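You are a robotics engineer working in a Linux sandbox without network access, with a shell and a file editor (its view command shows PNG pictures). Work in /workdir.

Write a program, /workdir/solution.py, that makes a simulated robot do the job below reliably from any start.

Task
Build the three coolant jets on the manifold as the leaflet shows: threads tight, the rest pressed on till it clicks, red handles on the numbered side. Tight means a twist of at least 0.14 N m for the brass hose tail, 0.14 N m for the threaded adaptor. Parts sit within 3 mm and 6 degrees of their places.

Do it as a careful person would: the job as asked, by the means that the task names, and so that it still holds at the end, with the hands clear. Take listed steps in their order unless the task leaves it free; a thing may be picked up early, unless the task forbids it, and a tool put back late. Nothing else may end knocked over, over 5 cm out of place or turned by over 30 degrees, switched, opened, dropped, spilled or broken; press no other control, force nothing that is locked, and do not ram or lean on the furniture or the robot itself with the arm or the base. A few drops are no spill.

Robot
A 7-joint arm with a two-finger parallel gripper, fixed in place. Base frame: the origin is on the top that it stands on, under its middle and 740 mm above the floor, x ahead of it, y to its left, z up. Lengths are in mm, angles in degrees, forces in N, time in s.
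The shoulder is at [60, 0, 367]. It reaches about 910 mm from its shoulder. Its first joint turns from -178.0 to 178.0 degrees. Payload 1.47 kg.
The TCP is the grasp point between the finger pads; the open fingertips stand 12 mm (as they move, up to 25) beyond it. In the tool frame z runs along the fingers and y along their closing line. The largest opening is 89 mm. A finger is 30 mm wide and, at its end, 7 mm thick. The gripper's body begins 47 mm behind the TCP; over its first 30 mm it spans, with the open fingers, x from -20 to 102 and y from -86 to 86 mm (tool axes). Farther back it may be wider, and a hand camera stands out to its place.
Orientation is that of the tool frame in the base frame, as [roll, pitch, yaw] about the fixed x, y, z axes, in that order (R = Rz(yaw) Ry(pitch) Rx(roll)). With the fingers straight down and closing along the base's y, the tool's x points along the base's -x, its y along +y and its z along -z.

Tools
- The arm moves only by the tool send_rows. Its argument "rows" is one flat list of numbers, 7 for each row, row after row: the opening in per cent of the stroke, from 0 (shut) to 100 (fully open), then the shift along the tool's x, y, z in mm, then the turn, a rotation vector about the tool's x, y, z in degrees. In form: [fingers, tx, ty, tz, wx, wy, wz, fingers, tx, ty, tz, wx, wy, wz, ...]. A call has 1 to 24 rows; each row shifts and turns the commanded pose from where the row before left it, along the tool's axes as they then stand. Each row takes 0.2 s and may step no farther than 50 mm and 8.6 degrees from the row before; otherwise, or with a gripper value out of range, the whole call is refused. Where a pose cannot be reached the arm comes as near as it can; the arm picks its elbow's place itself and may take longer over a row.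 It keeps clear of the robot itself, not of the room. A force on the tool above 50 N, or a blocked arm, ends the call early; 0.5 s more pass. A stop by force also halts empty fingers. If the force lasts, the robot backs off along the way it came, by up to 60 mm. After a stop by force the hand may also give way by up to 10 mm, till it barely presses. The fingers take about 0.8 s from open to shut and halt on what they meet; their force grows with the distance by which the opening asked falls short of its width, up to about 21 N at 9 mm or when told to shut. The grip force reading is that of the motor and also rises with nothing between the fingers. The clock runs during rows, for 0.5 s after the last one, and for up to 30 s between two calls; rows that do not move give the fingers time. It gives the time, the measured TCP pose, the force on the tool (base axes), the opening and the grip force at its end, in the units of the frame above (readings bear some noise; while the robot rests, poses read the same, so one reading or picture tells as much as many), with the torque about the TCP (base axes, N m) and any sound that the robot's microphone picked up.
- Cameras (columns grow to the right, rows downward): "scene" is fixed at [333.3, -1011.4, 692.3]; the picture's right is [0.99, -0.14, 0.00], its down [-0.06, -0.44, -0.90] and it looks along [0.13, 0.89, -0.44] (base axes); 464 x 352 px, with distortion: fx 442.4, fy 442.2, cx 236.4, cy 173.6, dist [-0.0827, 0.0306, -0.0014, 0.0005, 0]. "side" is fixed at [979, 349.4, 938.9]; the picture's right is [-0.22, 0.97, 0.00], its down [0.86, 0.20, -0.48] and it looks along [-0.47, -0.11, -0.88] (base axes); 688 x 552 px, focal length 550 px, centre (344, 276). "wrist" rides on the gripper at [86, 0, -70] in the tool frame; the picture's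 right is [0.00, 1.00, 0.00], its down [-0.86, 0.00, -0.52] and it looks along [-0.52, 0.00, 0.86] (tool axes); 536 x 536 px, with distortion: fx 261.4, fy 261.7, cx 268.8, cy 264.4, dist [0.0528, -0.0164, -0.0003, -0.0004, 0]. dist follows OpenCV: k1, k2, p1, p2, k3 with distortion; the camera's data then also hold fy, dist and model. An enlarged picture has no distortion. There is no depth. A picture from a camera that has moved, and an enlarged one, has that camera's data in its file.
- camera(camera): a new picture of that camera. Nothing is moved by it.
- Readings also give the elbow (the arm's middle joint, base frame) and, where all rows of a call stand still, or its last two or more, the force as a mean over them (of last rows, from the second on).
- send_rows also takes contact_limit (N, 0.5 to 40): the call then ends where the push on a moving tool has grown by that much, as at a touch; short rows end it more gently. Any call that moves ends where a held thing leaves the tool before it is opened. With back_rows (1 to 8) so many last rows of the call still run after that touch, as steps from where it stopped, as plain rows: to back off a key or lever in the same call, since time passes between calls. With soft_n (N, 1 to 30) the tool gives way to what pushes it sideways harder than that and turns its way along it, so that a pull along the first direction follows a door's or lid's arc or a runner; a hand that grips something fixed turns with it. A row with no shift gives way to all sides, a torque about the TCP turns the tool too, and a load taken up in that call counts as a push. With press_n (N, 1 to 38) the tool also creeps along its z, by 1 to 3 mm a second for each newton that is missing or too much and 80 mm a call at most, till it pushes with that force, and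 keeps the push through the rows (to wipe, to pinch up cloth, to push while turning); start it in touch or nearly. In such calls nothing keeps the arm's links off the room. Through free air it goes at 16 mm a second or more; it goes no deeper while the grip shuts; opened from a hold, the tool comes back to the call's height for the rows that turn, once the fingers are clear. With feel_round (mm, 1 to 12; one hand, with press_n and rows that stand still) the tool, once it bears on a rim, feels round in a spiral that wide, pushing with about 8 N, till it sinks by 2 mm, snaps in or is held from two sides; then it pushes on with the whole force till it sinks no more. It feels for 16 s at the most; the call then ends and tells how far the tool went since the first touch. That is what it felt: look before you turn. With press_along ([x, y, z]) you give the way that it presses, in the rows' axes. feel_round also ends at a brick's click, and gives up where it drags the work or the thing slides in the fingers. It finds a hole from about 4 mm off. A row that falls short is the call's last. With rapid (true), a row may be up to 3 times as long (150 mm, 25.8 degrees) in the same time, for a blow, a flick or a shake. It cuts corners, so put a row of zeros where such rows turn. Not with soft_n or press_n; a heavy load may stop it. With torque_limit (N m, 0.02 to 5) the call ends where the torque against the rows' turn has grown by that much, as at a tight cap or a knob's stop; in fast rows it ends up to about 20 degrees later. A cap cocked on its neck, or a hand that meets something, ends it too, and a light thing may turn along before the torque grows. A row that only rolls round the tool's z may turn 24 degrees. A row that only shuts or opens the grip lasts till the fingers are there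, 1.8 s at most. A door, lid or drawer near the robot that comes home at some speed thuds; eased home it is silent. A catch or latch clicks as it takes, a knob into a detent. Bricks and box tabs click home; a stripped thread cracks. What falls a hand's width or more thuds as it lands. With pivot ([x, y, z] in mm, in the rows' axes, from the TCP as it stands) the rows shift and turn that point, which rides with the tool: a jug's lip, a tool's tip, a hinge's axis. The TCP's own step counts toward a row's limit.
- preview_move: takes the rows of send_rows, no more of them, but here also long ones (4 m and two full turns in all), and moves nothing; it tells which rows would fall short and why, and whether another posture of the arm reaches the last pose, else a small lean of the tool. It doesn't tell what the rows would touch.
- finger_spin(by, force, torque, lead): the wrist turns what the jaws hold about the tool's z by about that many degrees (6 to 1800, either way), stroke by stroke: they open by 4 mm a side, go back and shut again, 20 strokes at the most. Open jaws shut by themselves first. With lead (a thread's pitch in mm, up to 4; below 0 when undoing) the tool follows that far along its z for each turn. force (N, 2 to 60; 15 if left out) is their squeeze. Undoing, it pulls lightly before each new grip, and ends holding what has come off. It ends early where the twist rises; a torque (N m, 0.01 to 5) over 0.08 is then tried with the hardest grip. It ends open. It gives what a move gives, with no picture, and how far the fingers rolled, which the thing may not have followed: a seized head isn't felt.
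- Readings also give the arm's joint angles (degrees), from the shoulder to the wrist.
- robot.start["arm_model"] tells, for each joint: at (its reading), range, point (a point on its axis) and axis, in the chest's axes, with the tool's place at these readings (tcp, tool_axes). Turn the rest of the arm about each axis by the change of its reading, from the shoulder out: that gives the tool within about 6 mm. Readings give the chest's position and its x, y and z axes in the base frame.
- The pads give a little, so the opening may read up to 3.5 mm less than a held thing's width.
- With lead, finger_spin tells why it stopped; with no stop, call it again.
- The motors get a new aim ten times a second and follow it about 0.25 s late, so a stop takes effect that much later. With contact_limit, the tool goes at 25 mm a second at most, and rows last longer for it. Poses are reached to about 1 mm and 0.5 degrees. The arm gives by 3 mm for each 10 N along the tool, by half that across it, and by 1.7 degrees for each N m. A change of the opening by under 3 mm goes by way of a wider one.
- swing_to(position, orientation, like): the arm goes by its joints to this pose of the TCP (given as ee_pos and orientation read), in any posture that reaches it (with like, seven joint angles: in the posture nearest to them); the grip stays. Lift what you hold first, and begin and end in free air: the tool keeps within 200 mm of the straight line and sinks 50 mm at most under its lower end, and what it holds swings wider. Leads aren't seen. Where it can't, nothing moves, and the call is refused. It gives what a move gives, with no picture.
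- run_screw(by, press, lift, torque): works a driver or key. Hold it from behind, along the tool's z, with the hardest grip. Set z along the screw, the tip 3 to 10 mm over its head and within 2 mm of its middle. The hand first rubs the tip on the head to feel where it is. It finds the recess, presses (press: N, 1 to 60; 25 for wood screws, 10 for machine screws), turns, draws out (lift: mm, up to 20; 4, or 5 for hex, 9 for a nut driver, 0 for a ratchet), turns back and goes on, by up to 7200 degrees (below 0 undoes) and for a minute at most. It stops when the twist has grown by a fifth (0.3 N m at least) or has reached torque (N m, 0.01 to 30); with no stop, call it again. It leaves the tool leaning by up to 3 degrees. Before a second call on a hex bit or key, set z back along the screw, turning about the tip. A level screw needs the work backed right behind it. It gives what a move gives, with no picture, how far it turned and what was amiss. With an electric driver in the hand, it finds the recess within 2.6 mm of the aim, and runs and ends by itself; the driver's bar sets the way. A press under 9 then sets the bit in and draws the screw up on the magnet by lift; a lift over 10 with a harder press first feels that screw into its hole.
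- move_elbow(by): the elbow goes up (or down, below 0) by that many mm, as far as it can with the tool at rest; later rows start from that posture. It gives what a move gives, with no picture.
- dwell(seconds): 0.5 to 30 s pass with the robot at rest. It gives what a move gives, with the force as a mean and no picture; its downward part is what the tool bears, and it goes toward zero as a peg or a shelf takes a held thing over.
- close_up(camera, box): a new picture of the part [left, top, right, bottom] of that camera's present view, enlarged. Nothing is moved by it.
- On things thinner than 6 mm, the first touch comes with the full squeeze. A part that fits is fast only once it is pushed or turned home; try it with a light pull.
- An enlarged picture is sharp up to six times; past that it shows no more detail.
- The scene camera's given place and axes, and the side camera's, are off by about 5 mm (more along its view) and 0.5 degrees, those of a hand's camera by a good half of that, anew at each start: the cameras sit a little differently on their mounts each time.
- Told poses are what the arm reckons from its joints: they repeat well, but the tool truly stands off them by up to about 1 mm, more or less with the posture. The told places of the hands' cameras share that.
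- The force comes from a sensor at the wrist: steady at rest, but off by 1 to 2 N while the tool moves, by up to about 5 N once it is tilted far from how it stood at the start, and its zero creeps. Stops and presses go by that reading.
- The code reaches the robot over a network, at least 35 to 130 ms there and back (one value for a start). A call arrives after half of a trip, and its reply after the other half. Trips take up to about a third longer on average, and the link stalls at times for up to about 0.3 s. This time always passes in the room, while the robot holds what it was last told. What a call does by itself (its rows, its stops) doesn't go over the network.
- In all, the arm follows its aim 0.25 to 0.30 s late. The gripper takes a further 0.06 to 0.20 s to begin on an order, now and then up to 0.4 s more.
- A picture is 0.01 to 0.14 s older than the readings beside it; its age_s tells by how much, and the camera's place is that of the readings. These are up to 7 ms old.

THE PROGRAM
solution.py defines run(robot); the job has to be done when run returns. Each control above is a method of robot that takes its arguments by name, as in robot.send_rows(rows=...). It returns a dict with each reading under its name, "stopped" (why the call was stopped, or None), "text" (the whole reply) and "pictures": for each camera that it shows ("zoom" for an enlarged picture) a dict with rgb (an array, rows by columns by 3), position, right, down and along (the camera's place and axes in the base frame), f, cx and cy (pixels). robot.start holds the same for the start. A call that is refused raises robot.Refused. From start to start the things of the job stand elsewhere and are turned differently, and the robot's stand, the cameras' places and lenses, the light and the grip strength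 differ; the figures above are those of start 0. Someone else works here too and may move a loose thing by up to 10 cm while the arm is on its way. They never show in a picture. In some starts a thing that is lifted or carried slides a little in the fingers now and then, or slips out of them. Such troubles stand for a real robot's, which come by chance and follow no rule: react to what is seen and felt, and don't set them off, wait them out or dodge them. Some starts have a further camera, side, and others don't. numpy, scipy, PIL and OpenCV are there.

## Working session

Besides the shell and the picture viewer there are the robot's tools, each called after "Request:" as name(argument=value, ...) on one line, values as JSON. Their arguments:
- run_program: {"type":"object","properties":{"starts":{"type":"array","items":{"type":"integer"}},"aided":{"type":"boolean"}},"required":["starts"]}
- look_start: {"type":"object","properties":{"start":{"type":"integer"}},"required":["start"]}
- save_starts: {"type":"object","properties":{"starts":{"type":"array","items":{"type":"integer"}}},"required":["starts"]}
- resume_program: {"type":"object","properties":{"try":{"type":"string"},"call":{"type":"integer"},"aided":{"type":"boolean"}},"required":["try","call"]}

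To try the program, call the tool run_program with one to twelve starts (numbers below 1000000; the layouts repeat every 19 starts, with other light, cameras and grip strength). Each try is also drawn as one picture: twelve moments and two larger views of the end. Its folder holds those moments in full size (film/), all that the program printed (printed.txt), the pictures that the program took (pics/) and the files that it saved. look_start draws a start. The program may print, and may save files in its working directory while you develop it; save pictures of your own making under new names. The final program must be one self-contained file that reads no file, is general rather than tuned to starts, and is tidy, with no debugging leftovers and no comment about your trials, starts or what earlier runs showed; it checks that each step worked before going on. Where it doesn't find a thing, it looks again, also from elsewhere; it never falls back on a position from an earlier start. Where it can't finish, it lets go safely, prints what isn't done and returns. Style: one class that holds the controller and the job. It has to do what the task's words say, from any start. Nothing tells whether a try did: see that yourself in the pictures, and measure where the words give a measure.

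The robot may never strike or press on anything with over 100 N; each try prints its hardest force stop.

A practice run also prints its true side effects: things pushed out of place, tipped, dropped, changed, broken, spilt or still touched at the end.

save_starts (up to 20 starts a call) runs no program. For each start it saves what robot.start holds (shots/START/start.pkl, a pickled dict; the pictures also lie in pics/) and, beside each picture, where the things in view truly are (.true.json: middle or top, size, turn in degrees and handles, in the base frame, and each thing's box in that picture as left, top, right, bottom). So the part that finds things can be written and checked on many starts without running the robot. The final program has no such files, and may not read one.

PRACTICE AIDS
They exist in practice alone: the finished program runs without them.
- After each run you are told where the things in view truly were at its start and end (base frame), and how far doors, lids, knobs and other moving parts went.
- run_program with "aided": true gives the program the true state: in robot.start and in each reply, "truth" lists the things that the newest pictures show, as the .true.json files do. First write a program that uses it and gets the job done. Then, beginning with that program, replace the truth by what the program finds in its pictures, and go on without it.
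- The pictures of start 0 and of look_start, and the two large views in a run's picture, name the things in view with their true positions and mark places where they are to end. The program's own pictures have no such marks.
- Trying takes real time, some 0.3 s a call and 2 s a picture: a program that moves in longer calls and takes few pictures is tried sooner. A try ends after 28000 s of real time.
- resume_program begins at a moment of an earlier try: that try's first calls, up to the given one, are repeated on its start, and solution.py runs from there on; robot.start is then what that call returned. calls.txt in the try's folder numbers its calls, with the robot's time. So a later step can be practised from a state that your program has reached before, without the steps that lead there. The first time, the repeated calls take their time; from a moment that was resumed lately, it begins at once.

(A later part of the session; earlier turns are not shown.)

```bash
cd /workdir; cut -c1-260 runs/014_start0/log.txt | head -24; echo; grep -v "^   #.*\[\]$" runs/014_start27/log.txt | cut -c1-250 | head -120
```

```text
    swing_to [-98. -53.  64. 123.  46.  88. 132.] -> [ 37. -22.   0. 136.  -0.  56.   0.] [11.0, -36.9, 657.9] t 7.7
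man [386.5 244.7   0. ] 45.09 [0.36, -1.85, -5.7, -0.07, 0.27, -0.21] strip 0.93 leaflet 0.74
search v7..12 loose 16 lacking []
== brass hose tail 0 #41 t=112 real=139
   #48 send_rows [273.5, 298.4, 37.2] [0.4, -0.2, 0.0] 46.0 []
 pick v13 #50 [273.  299.1   0. ] 0.91 err [1.  1.1 0.3] yaw 17/-43.0 tilt 0.0/0 | pose [226.9   0. ] gt 0 direct gap 24.6 foot [ 0.1 -0.  37.2]
 held v14 0.68 moved [-1.7  0.6 -0.4] err [0.5 0.6 0.5] yaw -75/-135.0 tilt 0.6/0
   #55 send_rows [313.0, 170.6, 73.1] [0.3, -0.3, 1.1] 24.6 ["stopped in row 4: the force on the tool changed by as much as was asked; the commanded pose now lies on the row's line, as far along as the tool got"]
   #56 send_rows [311.2, 170.0, 67.6] [1.2, -0.2, 0.1] 24.6 ['the tool went since the first touch: [-2.0, -0.7, -5.4]', 'stopped in row 4: it sank and bears again, or is held from two sides; the commanded pose is now the measured one']
 top v15 #59 (5.1, 0.87, array([-0.7,  0. , -0.9]), 'err [1.4 0.3 1.4] yaw 45/-135.0 tilt 0.0/0')
>>> Trying again, as send_rows was refused: row 1 steps farther than a row can; nothing moved.
>>> Trying again, as send_rows was refused: row 1 steps farther than a row can; nothing moved.
>>> Trying again, as send_rows was refused: row 1 steps farther than a row can; nothing moved.
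>>> Trying again, as send_rows was refused: row 1 steps farther than a row can; nothing moved.
>>> Trying again, as send_rows was refused: row 1 steps farther than a row can; nothing moved.
>>> Trying again, as send_rows was refused: row 1 steps farther than a row can; nothing moved.
>>> Trying again, as send_rows was refused: row 1 steps farther than a row can; nothing moved.
>>> Trying again, as send_rows was refused: row 1 steps farther than a row can; nothing moved.
>>> Trying again, as send_rows was refused: row 1 steps farther than a row can; nothing moved.
>>> Trying again, as send_rows was refused: row 1 steps farther than a row can; nothing moved.
>>> Not done: the brass hose tail at port IN, and all that follows.
real 171.2033884525299 sim 172.9

    swing_to [  34.   -7.   -6.  124.   -1.   63. -151.] -> [ 24. -21.  -0. 140.  -0.  50.   0.] [10.1, -22.0, 659.9] t 8.1
man [456.5 173.    0. ] 45.1 [0.24, 0.52, 0.66, -0.01, 0.18, -0.17] strip 0.91 leaflet 0.78
search v7..12 loose 16 lacking []
== brass hose tail 0 #42 t=98 real=127
 pick v13 #51 [590.2 290.6  14.7] 0.59 err [1.4 0.3 0.9] yaw -86/133.0 tilt 94.5/95 | pose [226.   -4.5] gt 90 RELAY gap 28.7 foot [-25.   -0.1  15.2]
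 held v14 0.68 moved [-3.7 -1.3  2.3] err [ 0.6 -3.8 -1.6] yaw -56/-177.0 tilt 99.6/97
 put #58 [572.9 381.8  15.3]
   #66 send_rows [572.7, 417.9, 56.2] [2.0, 0.6, 2.9] 0.0 ['stopped in row 3: the held thing left the tool; the commanded pose is now the measured one']
>>> Trying again, as the brass hose tail slipped out of the fingers.
search v17..16 loose 16 lacking []
 pick v17 #80 [579.2 381.9  14.1] 0.68 err [-0.3  0.6  0.3] yaw -84/-171.0 tilt 94.4/95 | pose [281.4 -24.4] gt 70.0 RELAY gap 28.0 foot [-20.2   0.   27.9]
 held v18 0.88 moved [-0.2 -1.2  0.5] err [ 0.5 -1.4  0.9] yaw 105/-135.0 tilt 3.1/4
 put #87 [668.9 159.6   0. ]
 pick v19 #95 [670.2 159.4   0. ] 0.9 err [ 0.2 -0.6  0.3] yaw 45/-135.0 tilt 0.0/0 | pose [195.2   0. ] gt 0 direct gap 24.5 foot [-0.2 -0.1 37.5]
 held v20 0.68 moved [-1.5 -1.4 -0.3] err [0.3 0.2 0.9] yaw -15/165.0 tilt 1.1/0
   #100 send_rows [382.2, 97.5, 73.5] [0.9, 0.1, 0.6] 24.5 ["stopped in row 4: the force on the tool changed by as much as was asked; the commanded pose now lies on the row's line, as far along as the tool got"]
   #101 send_rows [381.7, 99.1, 67.6] [0.5, 0.1, 0.5] 24.5 ['the tool went since the first touch: [-0.4, 1.5, -5.6]', 'stopped in row 4: it sank and bears again, or is held from two sides; the commanded pose is now the measured one']
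 top v21 #104 (4.7, 0.88, array([-0.1,  0.1, -0.2]), 'err [ 0.4 -0.4  1. ] yaw 45/165.0 tilt 0.0/0')
   #107 send_rows [379.1, 105.8, 123.4] [0.3, 0.1, 0.0] 37.4 ['out of reach, approached as far as the arm can: row 1 (row 1: joint 7 at its end (1 is at the shoulder); short by 0.0 mm and 6.0 degrees)', 'the upper arm leant on something, up to 75 N',
>>> Trying again, as the hand was stopped: stopped in row 2: the arm was blocked (upper arm on something outside); the commanded pose is now the measured one.
   #109 send_rows [378.3, 109.4, 124.3] [0.5, -0.1, -0.1] 44.4 ['the upper arm leant on something, up to 50 N', 'hardest press of base, trunk or arm so far: 62 N', 'stopped in row 1: the arm was blocked (upper arm on something outside); the commanded
   #110 send_rows [376.2, 113.5, 125.3] [0.8, 0.0, 0.2] 44.4 ['the upper arm leant on something, up to 49 N', 'hardest press of base, trunk or arm so far: 62 N', 'stopped in row 1: the arm was blocked (upper arm on something outside); the commanded p
    swing_to [111.  71. -89. 149.  83.  77. 176.] -> [ 23. -21.   0. 140.  -0.  51.  -0.] [10.1, -21.1, 660.1] t 249.5
search v23..22 loose 15 lacking []
 top v23 #115 (4.6, 0.92, array([ 0.5, -0.1,  0.4]), 'err [ 0.4 -0.4  0.9] yaw 45/165.0 tilt 0.0/0')
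   #118 send_rows [382.8, 99.8, 67.1] [0.6, 0.2, 0.3] 37.4 ['hardest press of base, trunk or arm so far: 62 N']
   #119 send_rows [382.3, 99.6, 66.8] [0.5, 0.0, 0.1] 37.4 ['hardest press of base, trunk or arm so far: 62 N']
    finger_spin [  36.   16.  -14.  155.   22.   11. -134.] -> [ 33.  16. -11. 155.  17.   9.  21.] [175.0, 61.1, 635.0] t 344.4
   #120 finger_spin [381.8, 99.2, 63.7] [0.1, 0.0, -0.1] 37.4 ['hardest press of base, trunk or arm so far: 62 N', 'fingers rolled: 1109.0', 'strokes: 8', 'stopped: the twist at the wrist rose to the torque asked for']
 top v24 #124 (0.5, 0.91, array([ 0.6, -0.1,  0.7]), 'err [ 0.4 -0.4  0.8] yaw 14/134.0 tilt 0.0/0')
== threaded adaptor 1 #124 t=352 real=319
   #131 send_rows [621.7, 216.7, 36.5] [0.2, -0.2, 0.3] 45.5 ['hardest press of base, trunk or arm so far: 62 N']
 pick v25 #133 [621.4 216.4   0. ] 0.85 err [ 0.4 -0.6  0.2] yaw 45/165.0 tilt 0.0/0 | pose [254.9   0. ] gt 0 direct gap 24.8 foot [-0.4 -0.  36.5]
 held v26 0.73 moved [-0.6 -1.7 -0.5] err [ 1.  -0.8  0.7] yaw -75/45.0 tilt 0.9/1
   #138 send_rows [430.6, 148.1, 71.4] [0.4, 0.2, 0.9] 24.8 ['hardest press of base, trunk or arm so far: 62 N', "stopped in row 5: the force on the tool changed by as much as was asked; the commanded pose now lies on the row's line, as far along as 
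>>> Trying again, as the hand was stopped: it fell short.
   #143 send_rows [428.8, 150.4, 134.2] [0.4, -0.4, 0.1] 44.8 ['hardest press of base, trunk or arm so far: 62 N']
    swing_to [ 135.   31. -121.  130.   26.   68.   46.] -> [ 23. -21.   0. 140.   0.  51.  -0.] [10.0, -21.1, 659.7] t 406.3
search v27..26 loose 14 lacking []
 top v27 #146 (5.4, 0.93, array([ 0.3, -0.3,  0.7]), 'err [ 0.8 -0.8  1.6] yaw 45/45.0 tilt 0.0/0')
   #149 send_rows [433.0, 147.3, 97.5] [0.6, -0.6, 0.3] 37.4 ['hardest press of base, trunk or arm so far: 62 N']
   #150 send_rows [432.2, 146.8, 68.4] [0.3, -0.5, 0.2] 37.4 ['hardest press of base, trunk or arm so far: 62 N']
    finger_spin [ 26.  21.  -4. 143.   5.  16. -57.] -> [ 48.  24. -22. 141.  27.  19.  85.] [183.0, 109.0, 615.1] t 493.5
   #151 finger_spin [431.2, 148.8, 65.3] [0.3, -0.3, 0.0] 37.1 ['hardest press of base, trunk or arm so far: 62 N', 'fingers rolled: 1110.0', 'strokes: 8', 'stopped: the twist at the wrist rose to the torque asked for']
 top v28 #155 (0.4, 0.91, array([ 0.4, -0. ,  1.9]), 'err [ 0.8 -0.8  0.6] yaw 7/7.0 tilt 0.0/0')
== threaded adaptor 2 #155 t=502 real=440
   #162 send_rows [691.9, 221.6, 36.6] [0.4, -0.5, 0.7] 45.8 ['hardest press of base, trunk or arm so far: 62 N']
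 pick v29 #164 [691.7 222.    0. ] 0.84 err [-0.3 -1.   0.2] yaw 27/27.0 tilt 0.0/0 | pose [176.8   0. ] gt 0 direct gap 24.8 foot [-0.3  0.  36.6]
 held v30 0.68 moved [-1.3 -1.6 -0.5] err [ 0.9 -0.4 -0. ] yaw -15/-16.0 tilt 1.1/1
   #169 send_rows [480.9, 195.1, 72.3] [0.3, -0.6, 0.5] 24.8 ['hardest press of base, trunk or arm so far: 62 N', "stopped in row 4: the force on the tool changed by as much as was asked; the commanded pose now lies on the row's line, as far along as
   #170 send_rows [479.9, 198.4, 67.0] [1.5, -0.4, 0.7] 24.8 ['the tool went since the first touch: [-1.0, 3.0, -5.5]', 'hardest press of base, trunk or arm so far: 62 N', 'stopped in row 4: it sank and bears again, or is held from two sides; the com
 top v31 #173 (3.9, 0.75, array([ 0.4, -0.6,  1.1]), 'err [ 0.2 -0.2  0.1] yaw 45/-15.0 tilt 0.0/0')
   #176 send_rows [481.3, 198.0, 66.8] [0.4, -0.5, 0.2] 38.1 ['hardest press of base, trunk or arm so far: 62 N']
    finger_spin [ 64.  36. -36. 126.  43.  30. -20.] -> [ 54.  33. -27. 127.  35.  26. 106.] [194.9, 148.1, 586.9] t 607.6
   #177 finger_spin [480.9, 198.1, 62.6] [0.4, 0.0, 0.4] 37.4 ['hardest press of base, trunk or arm so far: 62 N', 'fingers rolled: 1041.0', 'strokes: 8', 'stopped: the twist at the wrist rose to the torque asked for']
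 top v32 #181 (0.7, 0.78, array([-0.1, -0.2,  0.1]), 'err [ 0.2 -0.2  0.9] yaw 45/-15.0 tilt 0.0/0')
== threaded adaptor 3 #181 t=612 real=529
   #188 send_rows [645.0, 334.4, 36.8] [0.6, -0.2, 0.2] 45.5 ['hardest press of base, trunk or arm so far: 62 N']
 pick v33 #190 [645.1 334.4   0. ] 0.81 err [ 0.1 -0.6  0.2] yaw 28/-32.0 tilt 0.0/0 | pose [177.9   0. ] gt 0 direct gap 24.8 foot [ 0.1 -0.  36.7]
 held v34 0.68 moved [-1.4 -1.7 -0.2] err [1.  0.5 0.5] yaw -15/-75.0 tilt 0.5/1
   #195 send_rows [530.9, 245.5, 72.8] [0.4, -0.1, 1.0] 24.8 ['hardest press of base, trunk or arm so far: 62 N', "stopped in row 4: the force on the tool changed by as much as was asked; the commanded pose now lies on the row's line, as far along as
   #196 send_rows [529.6, 247.8, 67.1] [1.2, 0.3, 0.5] 24.5 ['the tool went since the first touch: [-1.7, 2.2, -5.4]', 'hardest press of base, trunk or arm so far: 62 N', 'stopped in row 4: it sank and bears again, or is held from two sides; the comm
 top v35 #199 (3.6, 0.74, array([ 0.8, -0.9,  1.9]), 'err [ 0.6 -0.7 -0.2] yaw 45/-75.0 tilt 0.0/0')
   #202 send_rows [530.5, 247.3, 66.2] [0.4, -0.3, 0.1] 37.4 ['hardest press of base, trunk or arm so far: 62 N']
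    finger_spin [ 25.  37.   3. 113.  -4.  30. -45.] -> [ 38.  38. -10. 112.  12.  32.  63.] [239.9, 130.0, 565.0] t 719.9
   #203 finger_spin [530.4, 248.0, 62.5] [0.9, -0.1, 0.3] 37.4 ['hardest press of base, trunk or arm so far: 62 N', 'fingers rolled: 1065.0', 'strokes: 8', 'stopped: the twist at the wrist rose to the torque asked for']
 top v36 #207 (0.4, 0.76, array([ 0.5, -0.8,  1.4]), 'err [ 0.6 -0.7  0.6] yaw 47/-74.0 tilt 0.0/0')
== coolant valve 1 #207 t=723 real=617
   #214 send_rows [522.6, 5.4, 41.5] [0.8, -0.1, 0.0] 37.4 ['hardest press of base, trunk or arm so far: 62 N']
 pick v37 #216 [522.9   5.4   0. ] 0.77 err [ 1.6 -0.7  0.2] yaw -105/-106.0 tilt 0.0/0 | pose [-15.   0.] gt 0 direct gap 22.8 foot [-0.5 -0.  41.5]
 held v38 0.72 moved [ 0.5 -1.4 -1. ] err [ 0.4 -0.1  0.8] yaw 44/45.0 tilt 0.5/0
   #222 send_rows [430.4, 149.1, 92.3] [-1.2, 1.9, 5.6] 22.8 ['heard: snap', 'hardest press of base, trunk or arm so far: 62 N']
 top v39 #226 (0.2, 0.76, array([ 0.6, -0.7,  1.5]), 'err [ 0.3 -0.3  0.5] yaw 46/46.0 tilt 0.0/0')
== coolant valve 2 #226 t=757 real=654
   #232 send_rows [580.1, 57.0, 40.7] [0.7, -0.3, 0.4] 38.5 ['hardest press of base, trunk or arm so far: 62 N']
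 pick v40 #234 [580.5  57.5   0. ] 0.83 err [-0.4  0.7  0.2] yaw 38/37.0 tilt 0.0/0 | pose [128.1   0. ] gt 0 direct gap 22.8 foot [-0.2 -0.  40.8]
 held v41 0.74 moved [-1.  -1.3 -0.8] err [ 0.5 -0.4  1. ] yaw 43/44.0 tilt 0.4/0
   #239 send_rows [481.1, 197.7, 91.7] [-0.5, 2.0, 4.6] 22.8 ['heard: snap', 'hardest press of base, trunk or arm so far: 62 N']
 top v42 #243 (0.1, 0.78, array([ 0.6, -0.9,  1.7]), 'err [-0.3  0.4  0.3] yaw 47/46.0 tilt 0.0/0')
== coolant valve 3 #243 t=779 real=681
   #249 send_rows [264.9, 106.4, 40.3] [0.7, -0.5, 0.4] 38.5 ['hardest press of base, trunk or arm so far: 62 N']
 pick v43 #251 [264.7 105.9   0. ] 0.77 err [-0.5 -0.2  0.2] yaw 54/53.0 tilt 0.0/0 | pose [144.4   0. ] gt 0 direct gap 22.8 foot [ 0.3  0.1 40.3]
 held v44 0.73 moved [-1.2 -1.5 -0.8] err [0.4 0.2 1.3] yaw 43/44.0 tilt 0.7/1
   #256 send_rows [530.1, 247.4, 91.1] [-0.7, 1.1, 4.4] 22.8 ['heard: snap', 'hardest press of base, trunk or arm so far: 62 N']
 top v45 #260 (-0.3, 0.78, array([ 1. , -1. ,  2.3]), 'err [ 0.2 -0.  -0.1] yaw 47/46.0 tilt 0.0/0')
== long grey hose piece 1 #260 t=805 real=712
   #267 send_rows [373.5, 3.4, 44.0] [1.1, -0.2, 0.0] 42.3 ['hardest press of base, trunk or arm so far: 62 N']
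 pick v46 #269 [373.7   2.9   0. ] 0.77 err [ 0.7 -0.1  0.2] yaw 0/-66.0 tilt 0.0/0 | pose [180.   0.] gt 0 direct gap 25.9 foot [ 0.2 -0.  43.5]
 held v47 0.78 moved [-0.6 -1.3 -1.2] err [ 1.1 -1.4  1.5] yaw -45/-111.0 tilt 0.7/0
   #274 send_rows [431.1, 148.6, 133.4] [-0.9, 2.1, 5.6] 25.9 ['heard: snap', 'hardest press of base, trunk or arm so far: 62 N']
 top v48 #278 (0.0, 0.78, array([ 0.7, -0.9,  1.8]), 'err [ 0.8 -0.8  0.3] yaw 0/-111.0 tilt 0.0/0')
== long grey hose piece 2 #278 t=833 real=744
   #284 send_rows [374.2, -70.2, 44.1] [0.4, -0.5, 0.1] 41.3 ['hardest press of base, trunk or arm so far: 62 N']
 pick v49 #286 [374.  -70.2   0. ] 0.82 err [ 1.  -0.2  0.2] yaw 0/-136.0 tilt 0.0/0 | pose [150.   0.] gt 0 direct gap 25.5 foot [-0.1  0.1 44.1]
 held v50 0.74 moved [-1.2 -1.3 -1.1] err [ 1.  -1.6  1.4] yaw -14/-151.0 tilt 0.6/0
   #291 send_rows [481.1, 197.4, 134.0] [-1.0, 2.3, 5.2] 25.5 ['heard: snap', 'hardest press of base, trunk or arm so far: 62 N']
 top v51 #295 (-0.1, 0.77, array([ 0.8, -1. ,  2. ]), 'err [ 0.2 -0.2  0.1] yaw 0/-151.0 tilt 0.0/0')
== long grey hose piece 3 #295 t=860 real=777
   #301 send_rows [381.6, -128.9, 44.0] [0.7, -0.2, 0.2] 41.6 ['hardest press of base, trunk or arm so far: 62 N']
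 pick v52 #303 [ 381.1 -128.5    0. ] 0.8 err [ 0.1 -0.5  0.2] yaw 0/-138.0 tilt 0.0/0 | pose [150.   0.] gt 0 direct gap 25.9 foot [-0.5 -0.  44. ]
 held v53 0.75 moved [-1.2 -1.3 -1.2] err [ 1.3 -0.5  1. ] yaw -15/-153.0 tilt 0.9/0
   #308 send_rows [530.9, 246.9, 133.8] [-0.7, 1.8, 4.0] 25.9 ['heard: snap', 'hardest press of base, trunk or arm so far: 62 N']
 top v54 #312 (-0.1, 0.78, array([ 0.7, -1. ,  2.1]), 'err [ 0.6 -0.7  0.2] yaw 0/-153.0 tilt 0.0/0')
== short green hose piece 1 #312 t=886 real=803
   #322 send_rows [383.7, 195.1, 26.9] [0.5, -0.7, 0.3] 41.6 ['hardest press of base, trunk or arm so far: 62 N']
 pick v56 #324 [386.5 183.4   0. ] 0.86 err [ 0.5 -0.6  0. ] yaw 0/-128.0 tilt 0.0/0 | pose [285.   0.] gt 0 RELAY gap 25.9 foot [-11.9   0.   26.9]
 held v57 0.88 moved [ 0.3 -1.3 -0.9] err [ 1.3 -0.6  0.6] yaw -110/122.0 tilt 0.6/0
   #330 send_rows [405.4, -34.5, 27.1] [0.6, -0.6, 0.7] 25.9 ['hardest press of base, trunk or arm so far: 62 N', "stopped in row 7: the force on the tool changed by as much as was asked; the commanded pose now lies on the row's line, as far along as
 put #332 [394.1 -32.2   0. ]
   #338 send_rows [422.4, 307.1, 27.3] [0.1, -0.2, 0.3] 42.0 ['hardest press of base, trunk or arm so far: 62 N']
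 pick v58 #340 [422.2 307.2   0. ] 0.85 err [ 0.2 -0.8  0. ] yaw 0/-76.0 tilt 0.0/0 | pose [210.   0.] gt 0 direct gap 24.8 foot [ 0.2  0.  27.1]
 held v59 0.89 moved [-0.7 -1.3 -0.9] err [ 0.9 -1.5  0.7] yaw -75/-152.0 tilt 0.7/0
   #345 send_rows [431.1, 148.2, 158.0] [-1.1, 2.8, 4.1] 24.8 ['heard: snap', 'hardest press of base, trunk or arm so far: 62 N']
 top v60 #349 (0.5, 0.92, array([ 0.7, -0.8,  1.6]), 'err [ 0.8 -0.8  0.5] yaw 0/-152.0 tilt 0.0/0')
== short green hose piece 2 #349 t=952 real=873
   #355 send_rows [394.6, -33.9, 26.3] [0.6, -0.5, 0.4] 40.9 ['hardest press of base, trunk or arm so far: 62 N']
 pick v61 #357 [394.7 -33.7   0. ] 0.85 err [0.7 0.3 0. ] yaw 0/122.0 tilt 0.0/0 | pose [180.   0.] gt 0 direct gap 25.9 foot [ 0.1  0.  26.3]
 held v62 0.91 moved [-0.9 -1.3 -1. ] err [ 0.9 -1.5  0.7] yaw -45/77.0 tilt 0.9/0
   #362 send_rows [481.1, 198.0, 157.2] [-1.3, 0.4, 5.5] 25.9 ['heard: snap', 'hardest press of base, trunk or arm so far: 62 N']
 top v63 #366 (0.0, 0.9, array([ 0.8, -1.1,  2.1]), 'err [ 0.2 -0.2  0. ] yaw 0/76.0 tilt 0.0/0')
```

```bash
cd /workdir; ls; ls dev dev/src; wc -l dev/src/*.py; cat dev/build.sh
```

```text
dev
m1.png
m2.png
m3.png
pics
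runs
shots
solution.py
start0
dev:
__pycache__
build.sh
coarse.py
core.py
lib.py
man0.pkl
man0.py
mans.pkl
mock.py
mont.py
rect.py
sol_dev.py
src
t_a.py
t_b.py
t_c.py
t_d.py
t_e.py
t_f.py
t_g.py
t_outline.py
tl.py
wrap.py

dev/src:
10_head.py
20_shapes.py
30_vision.py
35_parts.py
40_arm.py
50_control.py
60_survey.py
65_map.py
70_job.py
99_run.py
   85 dev/src/10_head.py
  122 dev/src/20_shapes.py
  184 dev/src/30_vision.py
  142 dev/src/35_parts.py
  200 dev/src/40_arm.py
  274 dev/src/50_control.py
  116 dev/src/60_survey.py
  105 dev/src/65_map.py
  371 dev/src/70_job.py
    3 dev/src/99_run.py
 1602 total
cd /workdir; cat dev/src/*.py > dev/core.py; python3 -m py_compile dev/core.py
```

```bash
cd /workdir/dev/src; cat 10_head.py 20_shapes.py 40_arm.py
```

```text
"""Builds three coolant jets on a manifold. Lengths are in mm, angles in degrees.

A tool pose is (x, y, z, yaw, tilt): the closing line stays level, the hand camera looks toward
yaw, and a positive tilt raises the camera's side of the hand. A thing's pose is the place of its
foot and a rotation whose z runs from the foot to the top.
"""
from itertools import islice
from types import SimpleNamespace as Record

import cv2
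import numpy as np
from scipy.optimize import least_squares
from scipy.spatial import ConvexHull
from scipy.spatial.transform import Rotation

UP = np.array([0.0, 0.0, 1.0])
FINGERS_DOWN = np.diag([-1.0, 1.0, -1.0])
STROKE = 89.0
FINGERTIP = 24.8
PORT_PITCH = 70.0
BLOCK_TOP = 36.0
PLATE_TOP = 6.0
STRIP_TOP = 12.0
ELBOW_ROOM = 160.0
LEAST_TILT, MOST_TILT = -42.0, 66.0
LYING_LEAN = 97.0
TRAVEL_FLOOR = 62.0
THREAD_FREE = 6.0
THREAD_DEPTH = 10.0
THREAD_LEAD = 1.3
TIGHT = 0.21
SNAP_DEPTH = 11.5


class Setback(Exception):
    """A step did not go as planned and has to be taken again."""


# Geometry

def turn(axis, angle):
    """Rotation matrices about a coordinate axis (0, 1 or 2) for one angle or an array of them."""
    angle = np.radians(angle)
    i, j = (axis + 1) % 3, (axis + 2) % 3
    matrix = np.zeros(np.shape(angle) + (3, 3))
    matrix[..., axis, axis] = 1
    matrix[..., i, i] = matrix[..., j, j] = np.cos(angle)
    matrix[..., j, i] = np.sin(angle)
    matrix[..., i, j] = -np.sin(angle)
    return matrix


def rotvec(vector):
    return Rotation.from_rotvec(vector, degrees=True).as_matrix()


def wrap(angle, period=360.0):
    return (angle + period / 2) % period - period / 2


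def heading(vector):
    return np.degrees(np.arctan2(vector[..., 1], vector[..., 0]))


def level(angle):
    """The level unit vector with this heading."""
    return turn(2, angle)[..., 0]


def length(vector):
    return np.linalg.norm(vector, axis=-1)


def unit(vector):
    return vector / np.maximum(length(vector), 1e-9)[..., None]


def tool_axes(pose):
    pose = np.asarray(pose, float)
    return turn(2, pose[..., 3]) @ FINGERS_DOWN @ turn(1, pose[..., 4])


def raised(pose, by):
    return pose + np.array([0, 0, by, 0, 0])


# Shapes: a turned profile of (z, radius), prisms of (corners, z from, z to), rings of (x, z, radius)

def ball(centre):
    return [(centre + z, np.sqrt(9.75 ** 2 - z * z)) for z in (-6.5, -4.6, -2.4, 0, 2, 3.8, 5.3)]


def socket(z):
    return [(z, 12.2), (z + 1.5, 12.75), (z + 9, 12.75), (z + 13, 11.3), (z + 17.7, 7.3)]


def oblong(half_x, half_y, y=0.0):
    return np.array([[half_x, y - half_y], [half_x, y + half_y], [-half_x, y + half_y], [-half_x, y - half_y]])


def shape(profile=(), prisms=(), rings=(), **facts):
    profile = np.array(profile, float).reshape(-1, 2)
    return Record(profile=profile, prisms=prisms, rings=rings, **facts)


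def part_shape(name, colour, profile, bore, prisms=(), **facts):
    height, rim = profile[-1]
    return shape(profile, prisms, [(0, height, rim), (0, height, bore)], name=name, colour=colour,
                 height=height, **facts)


HEXAGON = level(30.0 + 60 * np.arange(6))[:, :2] * 12.5 / np.cos(np.pi / 6)
THREAD = [(0, 7.3), (1, 7.8), (10, 7.8)]
BARBS = [(21, 5.6), (25.9, 5.6), (26, 6.6), (33, 5.6), (33.1, 6.6), (40, 5.6), (40.1, 6.6), (46.6, 5.6)]

# A part's grip is the height of the fingertips over its foot, its lean one from which it rights itself.
TAIL = part_shape("brass hose tail", "yellow", THREAD + BARBS, 4.3, [(HEXAGON, 10, 21)],
                  symmetry=60, grip=12, lean=8)
ADAPTOR = part_shape("threaded adaptor", "black", THREAD + [(21, 7.3)] + ball(31.2), 6, [(HEXAGON, 10, 21)],
                     symmetry=60, grip=12, lean=8)
VALVE = part_shape("coolant valve", "black",
                   socket(0)[:-1] + [(14, 11.4), (32.5, 11.4), (34.5, 9.8), (34.6, 7.3)] + ball(45.2), 6,
                   [(oblong(2.5, 3.6, -16.9), 14.5, 35.5)], symmetry=360, grip=16, lean=12)
GREY = part_shape("long grey hose piece", "grey", socket(0) + [(20.4, 8.5)] + socket(20.5) + ball(47.2), 6,
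                  symmetry=0, grip=19, lean=12)
GREEN = part_shape("short green hose piece", "green", socket(0) + ball(26.7), 6, symmetry=0, grip=2, lean=24)
NOZZLE = part_shape("yellow nozzle", "yellow", socket(0) + [(38, 4.2)], 2.9, symmetry=0, grip=2, lean=30)
STEPS = [(TAIL, [0])] + [(form, [1, 2, 3]) for form in (ADAPTOR, VALVE, GREY, GREEN, NOZZLE)]

MANIFOLD = shape(prisms=[(oblong(159.5, 34.2), 0, PLATE_TOP), (oblong(129.5, 18.7), PLATE_TOP, BLOCK_TOP)],
                 rings=[(PORT_PITCH * (i - 1.5), BLOCK_TOP, 9.0) for i in range(4)])
PORT = shape(rings=[(0, 0, 9.0)])
STRIP = shape(prisms=[(oblong(112.5, 20), 0, STRIP_TOP)],
              rings=[(57.5 * (i - 1.5), STRIP_TOP, 8.7) for i in range(4)])
LEAFLET = shape(prisms=[(oblong(210.5, 151, 151), -0.3, 0)], lean=60.0)


def threaded(form):
    return form.symmetry == 60


def inside(form, points):
    """Which points, in the shape's own frame, lie within it."""
    z = points[..., 2]
    hit = np.zeros(z.shape, bool)
    if len(form.profile):
        radius = np.interp(z, *form.profile.T, left=0, right=0)
        hit |= length(points[..., :2]) < radius - 0.15
    for corners, low, high in form.prisms:
        sides = unit(np.roll(corners, -1, 0) - corners)
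        normals = np.c_[sides[:, 1], -sides[:, 0]]
        within = (points[..., :2] @ normals.T < (corners * normals).sum(1) - 0.15).all(-1)
        hit |= within & (z > low + 0.15) & (z < high - 0.15)
    return hit


def outline(form, eye, spacing):
    """Points and tangents of the edges that show from eye, all in the shape's own frame."""
    points, tangents = [], []

    def circle(x, z, radius):
        way = level(np.linspace(0, 360, max(16, int(2 * np.pi * radius / min(spacing, 2))), endpoint=False))
        return way * radius + [x, 0, z], np.cross(UP, way) * 2 * np.pi * radius / len(way), way

    def line(a, b):
        count = max(1, int(round(length(b - a) / spacing)))
        points.append(a + np.outer((np.arange(count) + 0.5) / count, b - a))
        tangents.append(np.tile((b - a) / count, (count, 1)))

    for x, z, radius in form.rings:
        if eye[2] > z:
            rim, along, _ = circle(x, z, radius)
            points.append(rim)
            tangents.append(along)
    if len(form.profile):
        steps = np.diff(np.vstack([[0, 0], form.profile, [form.height, 0]]), axis=0)
        for i, (z, radius) in enumerate(form.profile):
            (dz0, dr0), (dz1, dr1) = steps[i], steps[i + 1]
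            faint = np.hypot(dz0, dr0) < 1.05
            if dr0 * dz1 > dr1 * dz0 and not faint and not (dz1 == 0 and eye[2] > z):
                rim, along, way = circle(0, z, radius)
                below = ((way * dz0 - UP * dr0) * (eye - rim)).sum(1) > 0
                above = ((way * dz1 - UP * dr1) * (eye - rim)).sum(1) > 0
                keep = (below != above) | (below & above & (i == 0))
                points.append(rim[keep])
                tangents.append(along[keep])
            if dz1 > 0.5:
                cosine = (radius - dr1 / dz1 * (z - eye[2])) / max(length(eye[:2]), 1e-6)
                for side in (1, -1) if abs(cosine) < 1 else ():
                    way = level(heading(eye) + side * np.degrees(np.arccos(cosine)))
                    line(way * radius + UP * z, way * (radius + dr1) + UP * (z + dz1))
    for corners, low, high in form.prisms:
        corners = np.c_[corners, np.zeros(len(corners))]
        following = np.roll(corners, -1, 0)
        facing = (np.cross(following - corners, UP) * (eye - corners)).sum(1) > 0
        for i, (a, b) in enumerate(zip(corners, following)):
            if facing[i] or eye[2] > high:
                line(a + UP * high, b + UP * high)
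            if facing[i] or eye[2] < low:
                line(a + UP * low, b + UP * low)
            if facing[i] != facing[i - 1]:
                line(a + UP * low, a + UP * high)
    points, tangents = np.vstack(points), np.vstack(tangents)
    rays = points[:, None] + unit(eye - points)[:, None] * np.arange(0.8, 50, 1.5)[:, None]
    shown = ~inside(form, rays).any(1)
    return points[shown], tangents[shown]


# The arm and what is in its way

def arm_frames(model, joints):
    """Joint points, joint axes, and the tool's place and axes, from the chest, at these angles."""
    axes, shift = np.eye(3), np.zeros(3)
    points, lines = [], []
    for point, line, step in zip(model.points, model.axes, rotvec(model.axes * (joints - model.at)[:, None])):
        points.append(axes @ point + shift)
        lines.append(axes @ line)
        shift = shift + axes @ (point - step @ point)
        axes = axes @ step
    return np.array(points), np.array(lines), axes @ model.tcp + shift, axes @ model.tool


def follow(model, joints, poses, rounds=3):
    """The joint angles and joint points along poses, by least joint motion; None if out of reach."""
    track = []
    for place, axes in zip(poses[:, :3] - model.chest, tool_axes(poses)):
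        for attempt in range(rounds + 1):
            points, lines, tcp, tool = arm_frames(model, joints)
            error = np.r_[(place - tcp) / 300, Rotation.from_matrix(axes @ tool.T).as_rotvec()]
            if length(error) < 0.004:
                break
            if attempt == rounds:
                return None
            jacobian = np.vstack([np.cross(lines, tcp - points).T / 300, lines.T])
            step = jacobian.T @ np.linalg.solve(jacobian @ jacobian.T + 4e-4 * np.eye(6), error)
            joints = joints + np.degrees(step / max(1.0, abs(step).max() / 0.4))
        if (joints < model.limits[:, 0]).any() or (joints > model.limits[:, 1]).any():
            return None
        track.append((joints, points + model.chest))
    return np.array([joints for joints, _ in track]), np.array([points for _, points in track])


def in_steps(poses, step=45.0, angle=8.0):
    """The poses after the first, with more between them so that no step is longer than given."""
    dense = []
    for start, end in zip(poses[:-1], poses[1:]):
        change = end - start
        count = int(np.ceil(max(length(change[:3]) / step, length(change[3:]) / angle, 1e-6)))
        dense.extend(start + change * (k + 1) / count for k in range(count))
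    return np.array(dense)


def hand_boxes(gap):
    """Boxes (low corner, high corner) in the tool frame that enclose the hand at this opening."""
    tip = FINGERTIP - 55 + np.sqrt(55 ** 2 - (gap / 2 - 8.2) ** 2) + 0.2
    boxes = [((-22, -52, -90), (30, 52, -47)), ((-36, -52, -150), (36, 52, -90)),
             ((-58, -19, -127), (-34, 19, -88)), ((70, -15, -108), (106, 15, -60)),
             ((30, -6, -130), (80, 6, -95)), ((-40, -40, -290), (40, 40, -150))]
    for side in (1, -1):
        for half, out, low, high in ((15, 7, -13, 0), (15, 14, -42, -13), (16, 24, -55, -42), (9, 50, -85, -55)):
            inner, outer = sorted((side * gap / 2, side * (gap / 2 + out)))
            boxes.append(((-half, inner, tip + low), (half, outer, tip + high)))
    return np.array(boxes, float)


def skin(boxes):
    """Points on the faces of boxes, the closer together the nearer a box is to the fingertips."""
    points = []
    for low, high in boxes:
        counts = np.ceil((high - low) / np.interp(high[2], [-150, -90, 0], [30, 14, 8])).astype(int) + 1
        grid = np.stack(np.meshgrid(*map(np.linspace, low, high, counts)), -1).reshape(-1, 3)
        points.append(grid[(np.isclose(grid, low) | np.isclose(grid, high)).any(1)])
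    return np.vstack(points)


def solid(centre, half, axes=np.eye(3), radius=0.0, owner=None):
    """A box, widened all round its z by a radius."""
    centre, half = np.array(centre, float), np.array(half, float)
    extent = abs(axes) @ (half + [radius, radius, 0])
    return Record(centre=centre, half=half, axes=axes, radius=radius, owner=owner,
                  low=centre - extent, high=centre + extent)


def solids_of(thing):
    """Solids that enclose a thing."""
    form, solids = thing.form, []
    if len(form.profile):
        half = form.height / 2
        solids.append(solid(thing.foot + thing.axes[:, 2] * half, (0, 0, half), thing.axes,
                            form.profile[:, 1].max(), thing))
    for corners, low, high in form.prisms:
        first, last = np.r_[corners.min(0), low], np.r_[corners.max(0), high]
        centre, half = thing.foot + thing.axes @ (first + last) / 2, (last - first) / 2
        if len(corners) == 4:
            solids.append(solid(centre, half, thing.axes, 0, thing))
        else:
            solids.append(solid(centre, half * UP, thing.axes, length(corners).max(), thing))
    return solids


def corners_of(body):
    """Points whose hull is a solid, with more between its ends."""
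    rim = level(np.arange(0, 360, 22.5))
    rim = rim * body.radius + np.sign(rim.round(3)) * body.half
    return np.vstack([rim + UP * z for z in np.linspace(-1, 1, 9) * body.half[2]]) @ body.axes.T + body.centre


def distances(clouds, solids, cap=30.0):
    """The least distance from each cloud of points to each solid, up to a cap."""
    result = np.full((len(clouds), len(solids)), cap)
    low, high = clouds.min(1), clouds.max(1)
    for k, body in enumerate(solids):
        near = ((low < body.high + cap) & (high > body.low - cap)).all(1)
        if near.any():
            local = np.maximum(abs((clouds[near] - body.centre) @ body.axes) - body.half, 0)
            side = np.maximum(np.hypot(local[..., 0], local[..., 1]) - body.radius, 0)
            result[near, k] = np.minimum(np.hypot(side, local[..., 2]).min(1), cap)
    return result


def carried(points, poses):
    """Where points of the tool frame are at each pose."""
    return points @ np.swapaxes(tool_axes(poses), 1, 2) + poses[:, None, :3]


def grips_of(form):
    """Ways to hold a part that squeeze it squarely, the best first.

    A grip gives the part's foot in the tool frame and the tool's tilt at which the part is upright.
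    The direct ones are fit for mounting it; those that lay it can only move it on its side.
    """
    along, across = np.meshgrid(np.arange(0.25, form.height, 0.5), np.arange(-12, 12.1))
    radius = np.interp(along, *form.profile.T)
    radius[threaded(form) & (along > 10) & (along < 21)] = 12.5
    half = np.sqrt(np.maximum(radius ** 2 - across ** 2, 0))
    grips = []
    for tilt in (0, 12, -12, 24, -24, 34, -34, 44, -42, 54, 60, *np.arange(0, form.lean + 1, 4) + MOST_TILT, 90, 106, 125):
        up, side = turn(1, -tilt) @ -UP, turn(1, -tilt)[:, 0] * (1 if tilt >= 0 else -1)
        corner = np.array([-15 if tilt >= 0 else 15, 0, FINGERTIP])
        lays = tilt > MOST_TILT + form.lean
        for height in np.arange(-14, 30, 4) if lays else np.union1d(np.arange(2, 42, 4 if tilt < 60 else 2), form.grip):
            for offset in np.arange(-3, 22, 6) if tilt < 60 else np.arange(-15, 7, 1.0):
                foot = corner - up * height + side * offset
                x, z = (foot[k] + up[k] * along + side[k] * across for k in (0, 2))
                beyond = np.maximum(abs(x) - 15, z - FINGERTIP)
                width = 2 * half[beyond < 1].max(initial=0)
                contact = ((beyond < -1) & (across == 0) & (2 * half > width - 0.8)).sum() / 2
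                if width > 12 and contact >= 2.5:
                    direct = tilt == 0 and height == form.grip and abs(foot[0]) < 7
                    cost = (10 * (not direct) + 10 * lays + abs(tilt) / 12 + (26 - width) / 6 + 6 / min(contact, 10)
                            + abs(height - form.grip) / 30 + abs(foot[0]) / 10 * (tilt == 0))
                    grips.append(Record(tilt=tilt, foot=foot, width=width, direct=direct, lays=lays, cost=cost))
    return sorted(grips, key=lambda grip: grip.cost)


def grip_poses(part, grip):
    """The tool poses at which a grip takes a part as it stands or lies."""
    axis, form = part.axes[:, 2], part.form
    if standing(part):
        own = heading(part.axes[:, 0])
        if threaded(form):
            yaws = own + np.arange(30, 390, 60.0)
        elif form is VALVE and grip.direct:
            yaws = own + 90 + np.add.outer([0, 180], [0, 8, -8, 15, -15]).ravel()
        else:
            yaws = own + np.arange(0, 360, 15.0)
        tilts = np.full(len(yaws), grip.tilt, float)
    else:
        lean = np.degrees(np.arccos(axis[2]))
        yaws, tilts = heading(axis) + np.array([180, 0]), grip.tilt + np.array([-lean, lean])
    poses = np.c_[np.zeros((len(yaws), 3)), yaws, tilts]
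    poses[:, :3] = part.foot - tool_axes(poses) @ grip.foot
    return poses[(tilts > LEAST_TILT - 4) & (tilts <= MOST_TILT)]


def placing_pose(held, foot, yaw):
    """The tool pose that stands a held part on a place, or lays it there if the tool can't tilt so far."""
    upright = np.degrees(np.arctan2(held.axes[0, 2], -held.axes[2, 2]))
    tilt = np.clip(upright, LEAST_TILT, MOST_TILT)
    if abs(upright - tilt) > held.form.lean + 5:
        tilt = upright - np.sign(upright) * LYING_LEAN
    pose = np.array([0, 0, 0, yaw, tilt])
    pose[:3] = np.r_[(foot - tool_axes(pose) @ held.foot)[:2], foot[2] - lowest(points_of(held), pose)]
    return pose


def lowest(points, pose):
    return (points @ tool_axes(pose)[2]).min() + pose[2]


def hover_over(pose, points, slanted=False):
    """The pose from which to come in on a pose, straight down or along the fingers."""
    way = -tool_axes(pose)[:, 2] if slanted else UP
    return np.r_[pose[:3] + way / way[2] * max(TRAVEL_FLOOR - lowest(points, pose), 25), pose[3:]]


def blocked(eye, targets, solids):
    """Which targets a solid hides from an eye."""
    steps = np.r_[np.arange(12, 130, 9), np.arange(135, 420, 24)][:, None]
    steps = np.minimum(steps, length(eye - targets)[:, None, None])
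    return distances(targets[:, None] + unit(eye - targets)[:, None] * steps, solids, 1.0).min(1) < 1


STAND = [solid((-5, 45, 80), (136, 176, 21)), solid((0, 0, 30), (0, 0, 30), radius=112),
         solid((60, 0, 108), (0, 0, 8), radius=66), solid((60, 0, 265), (0, 0, 165), radius=56),
         solid((-95, 170, 600), (0, 0, 500), radius=45)]
```

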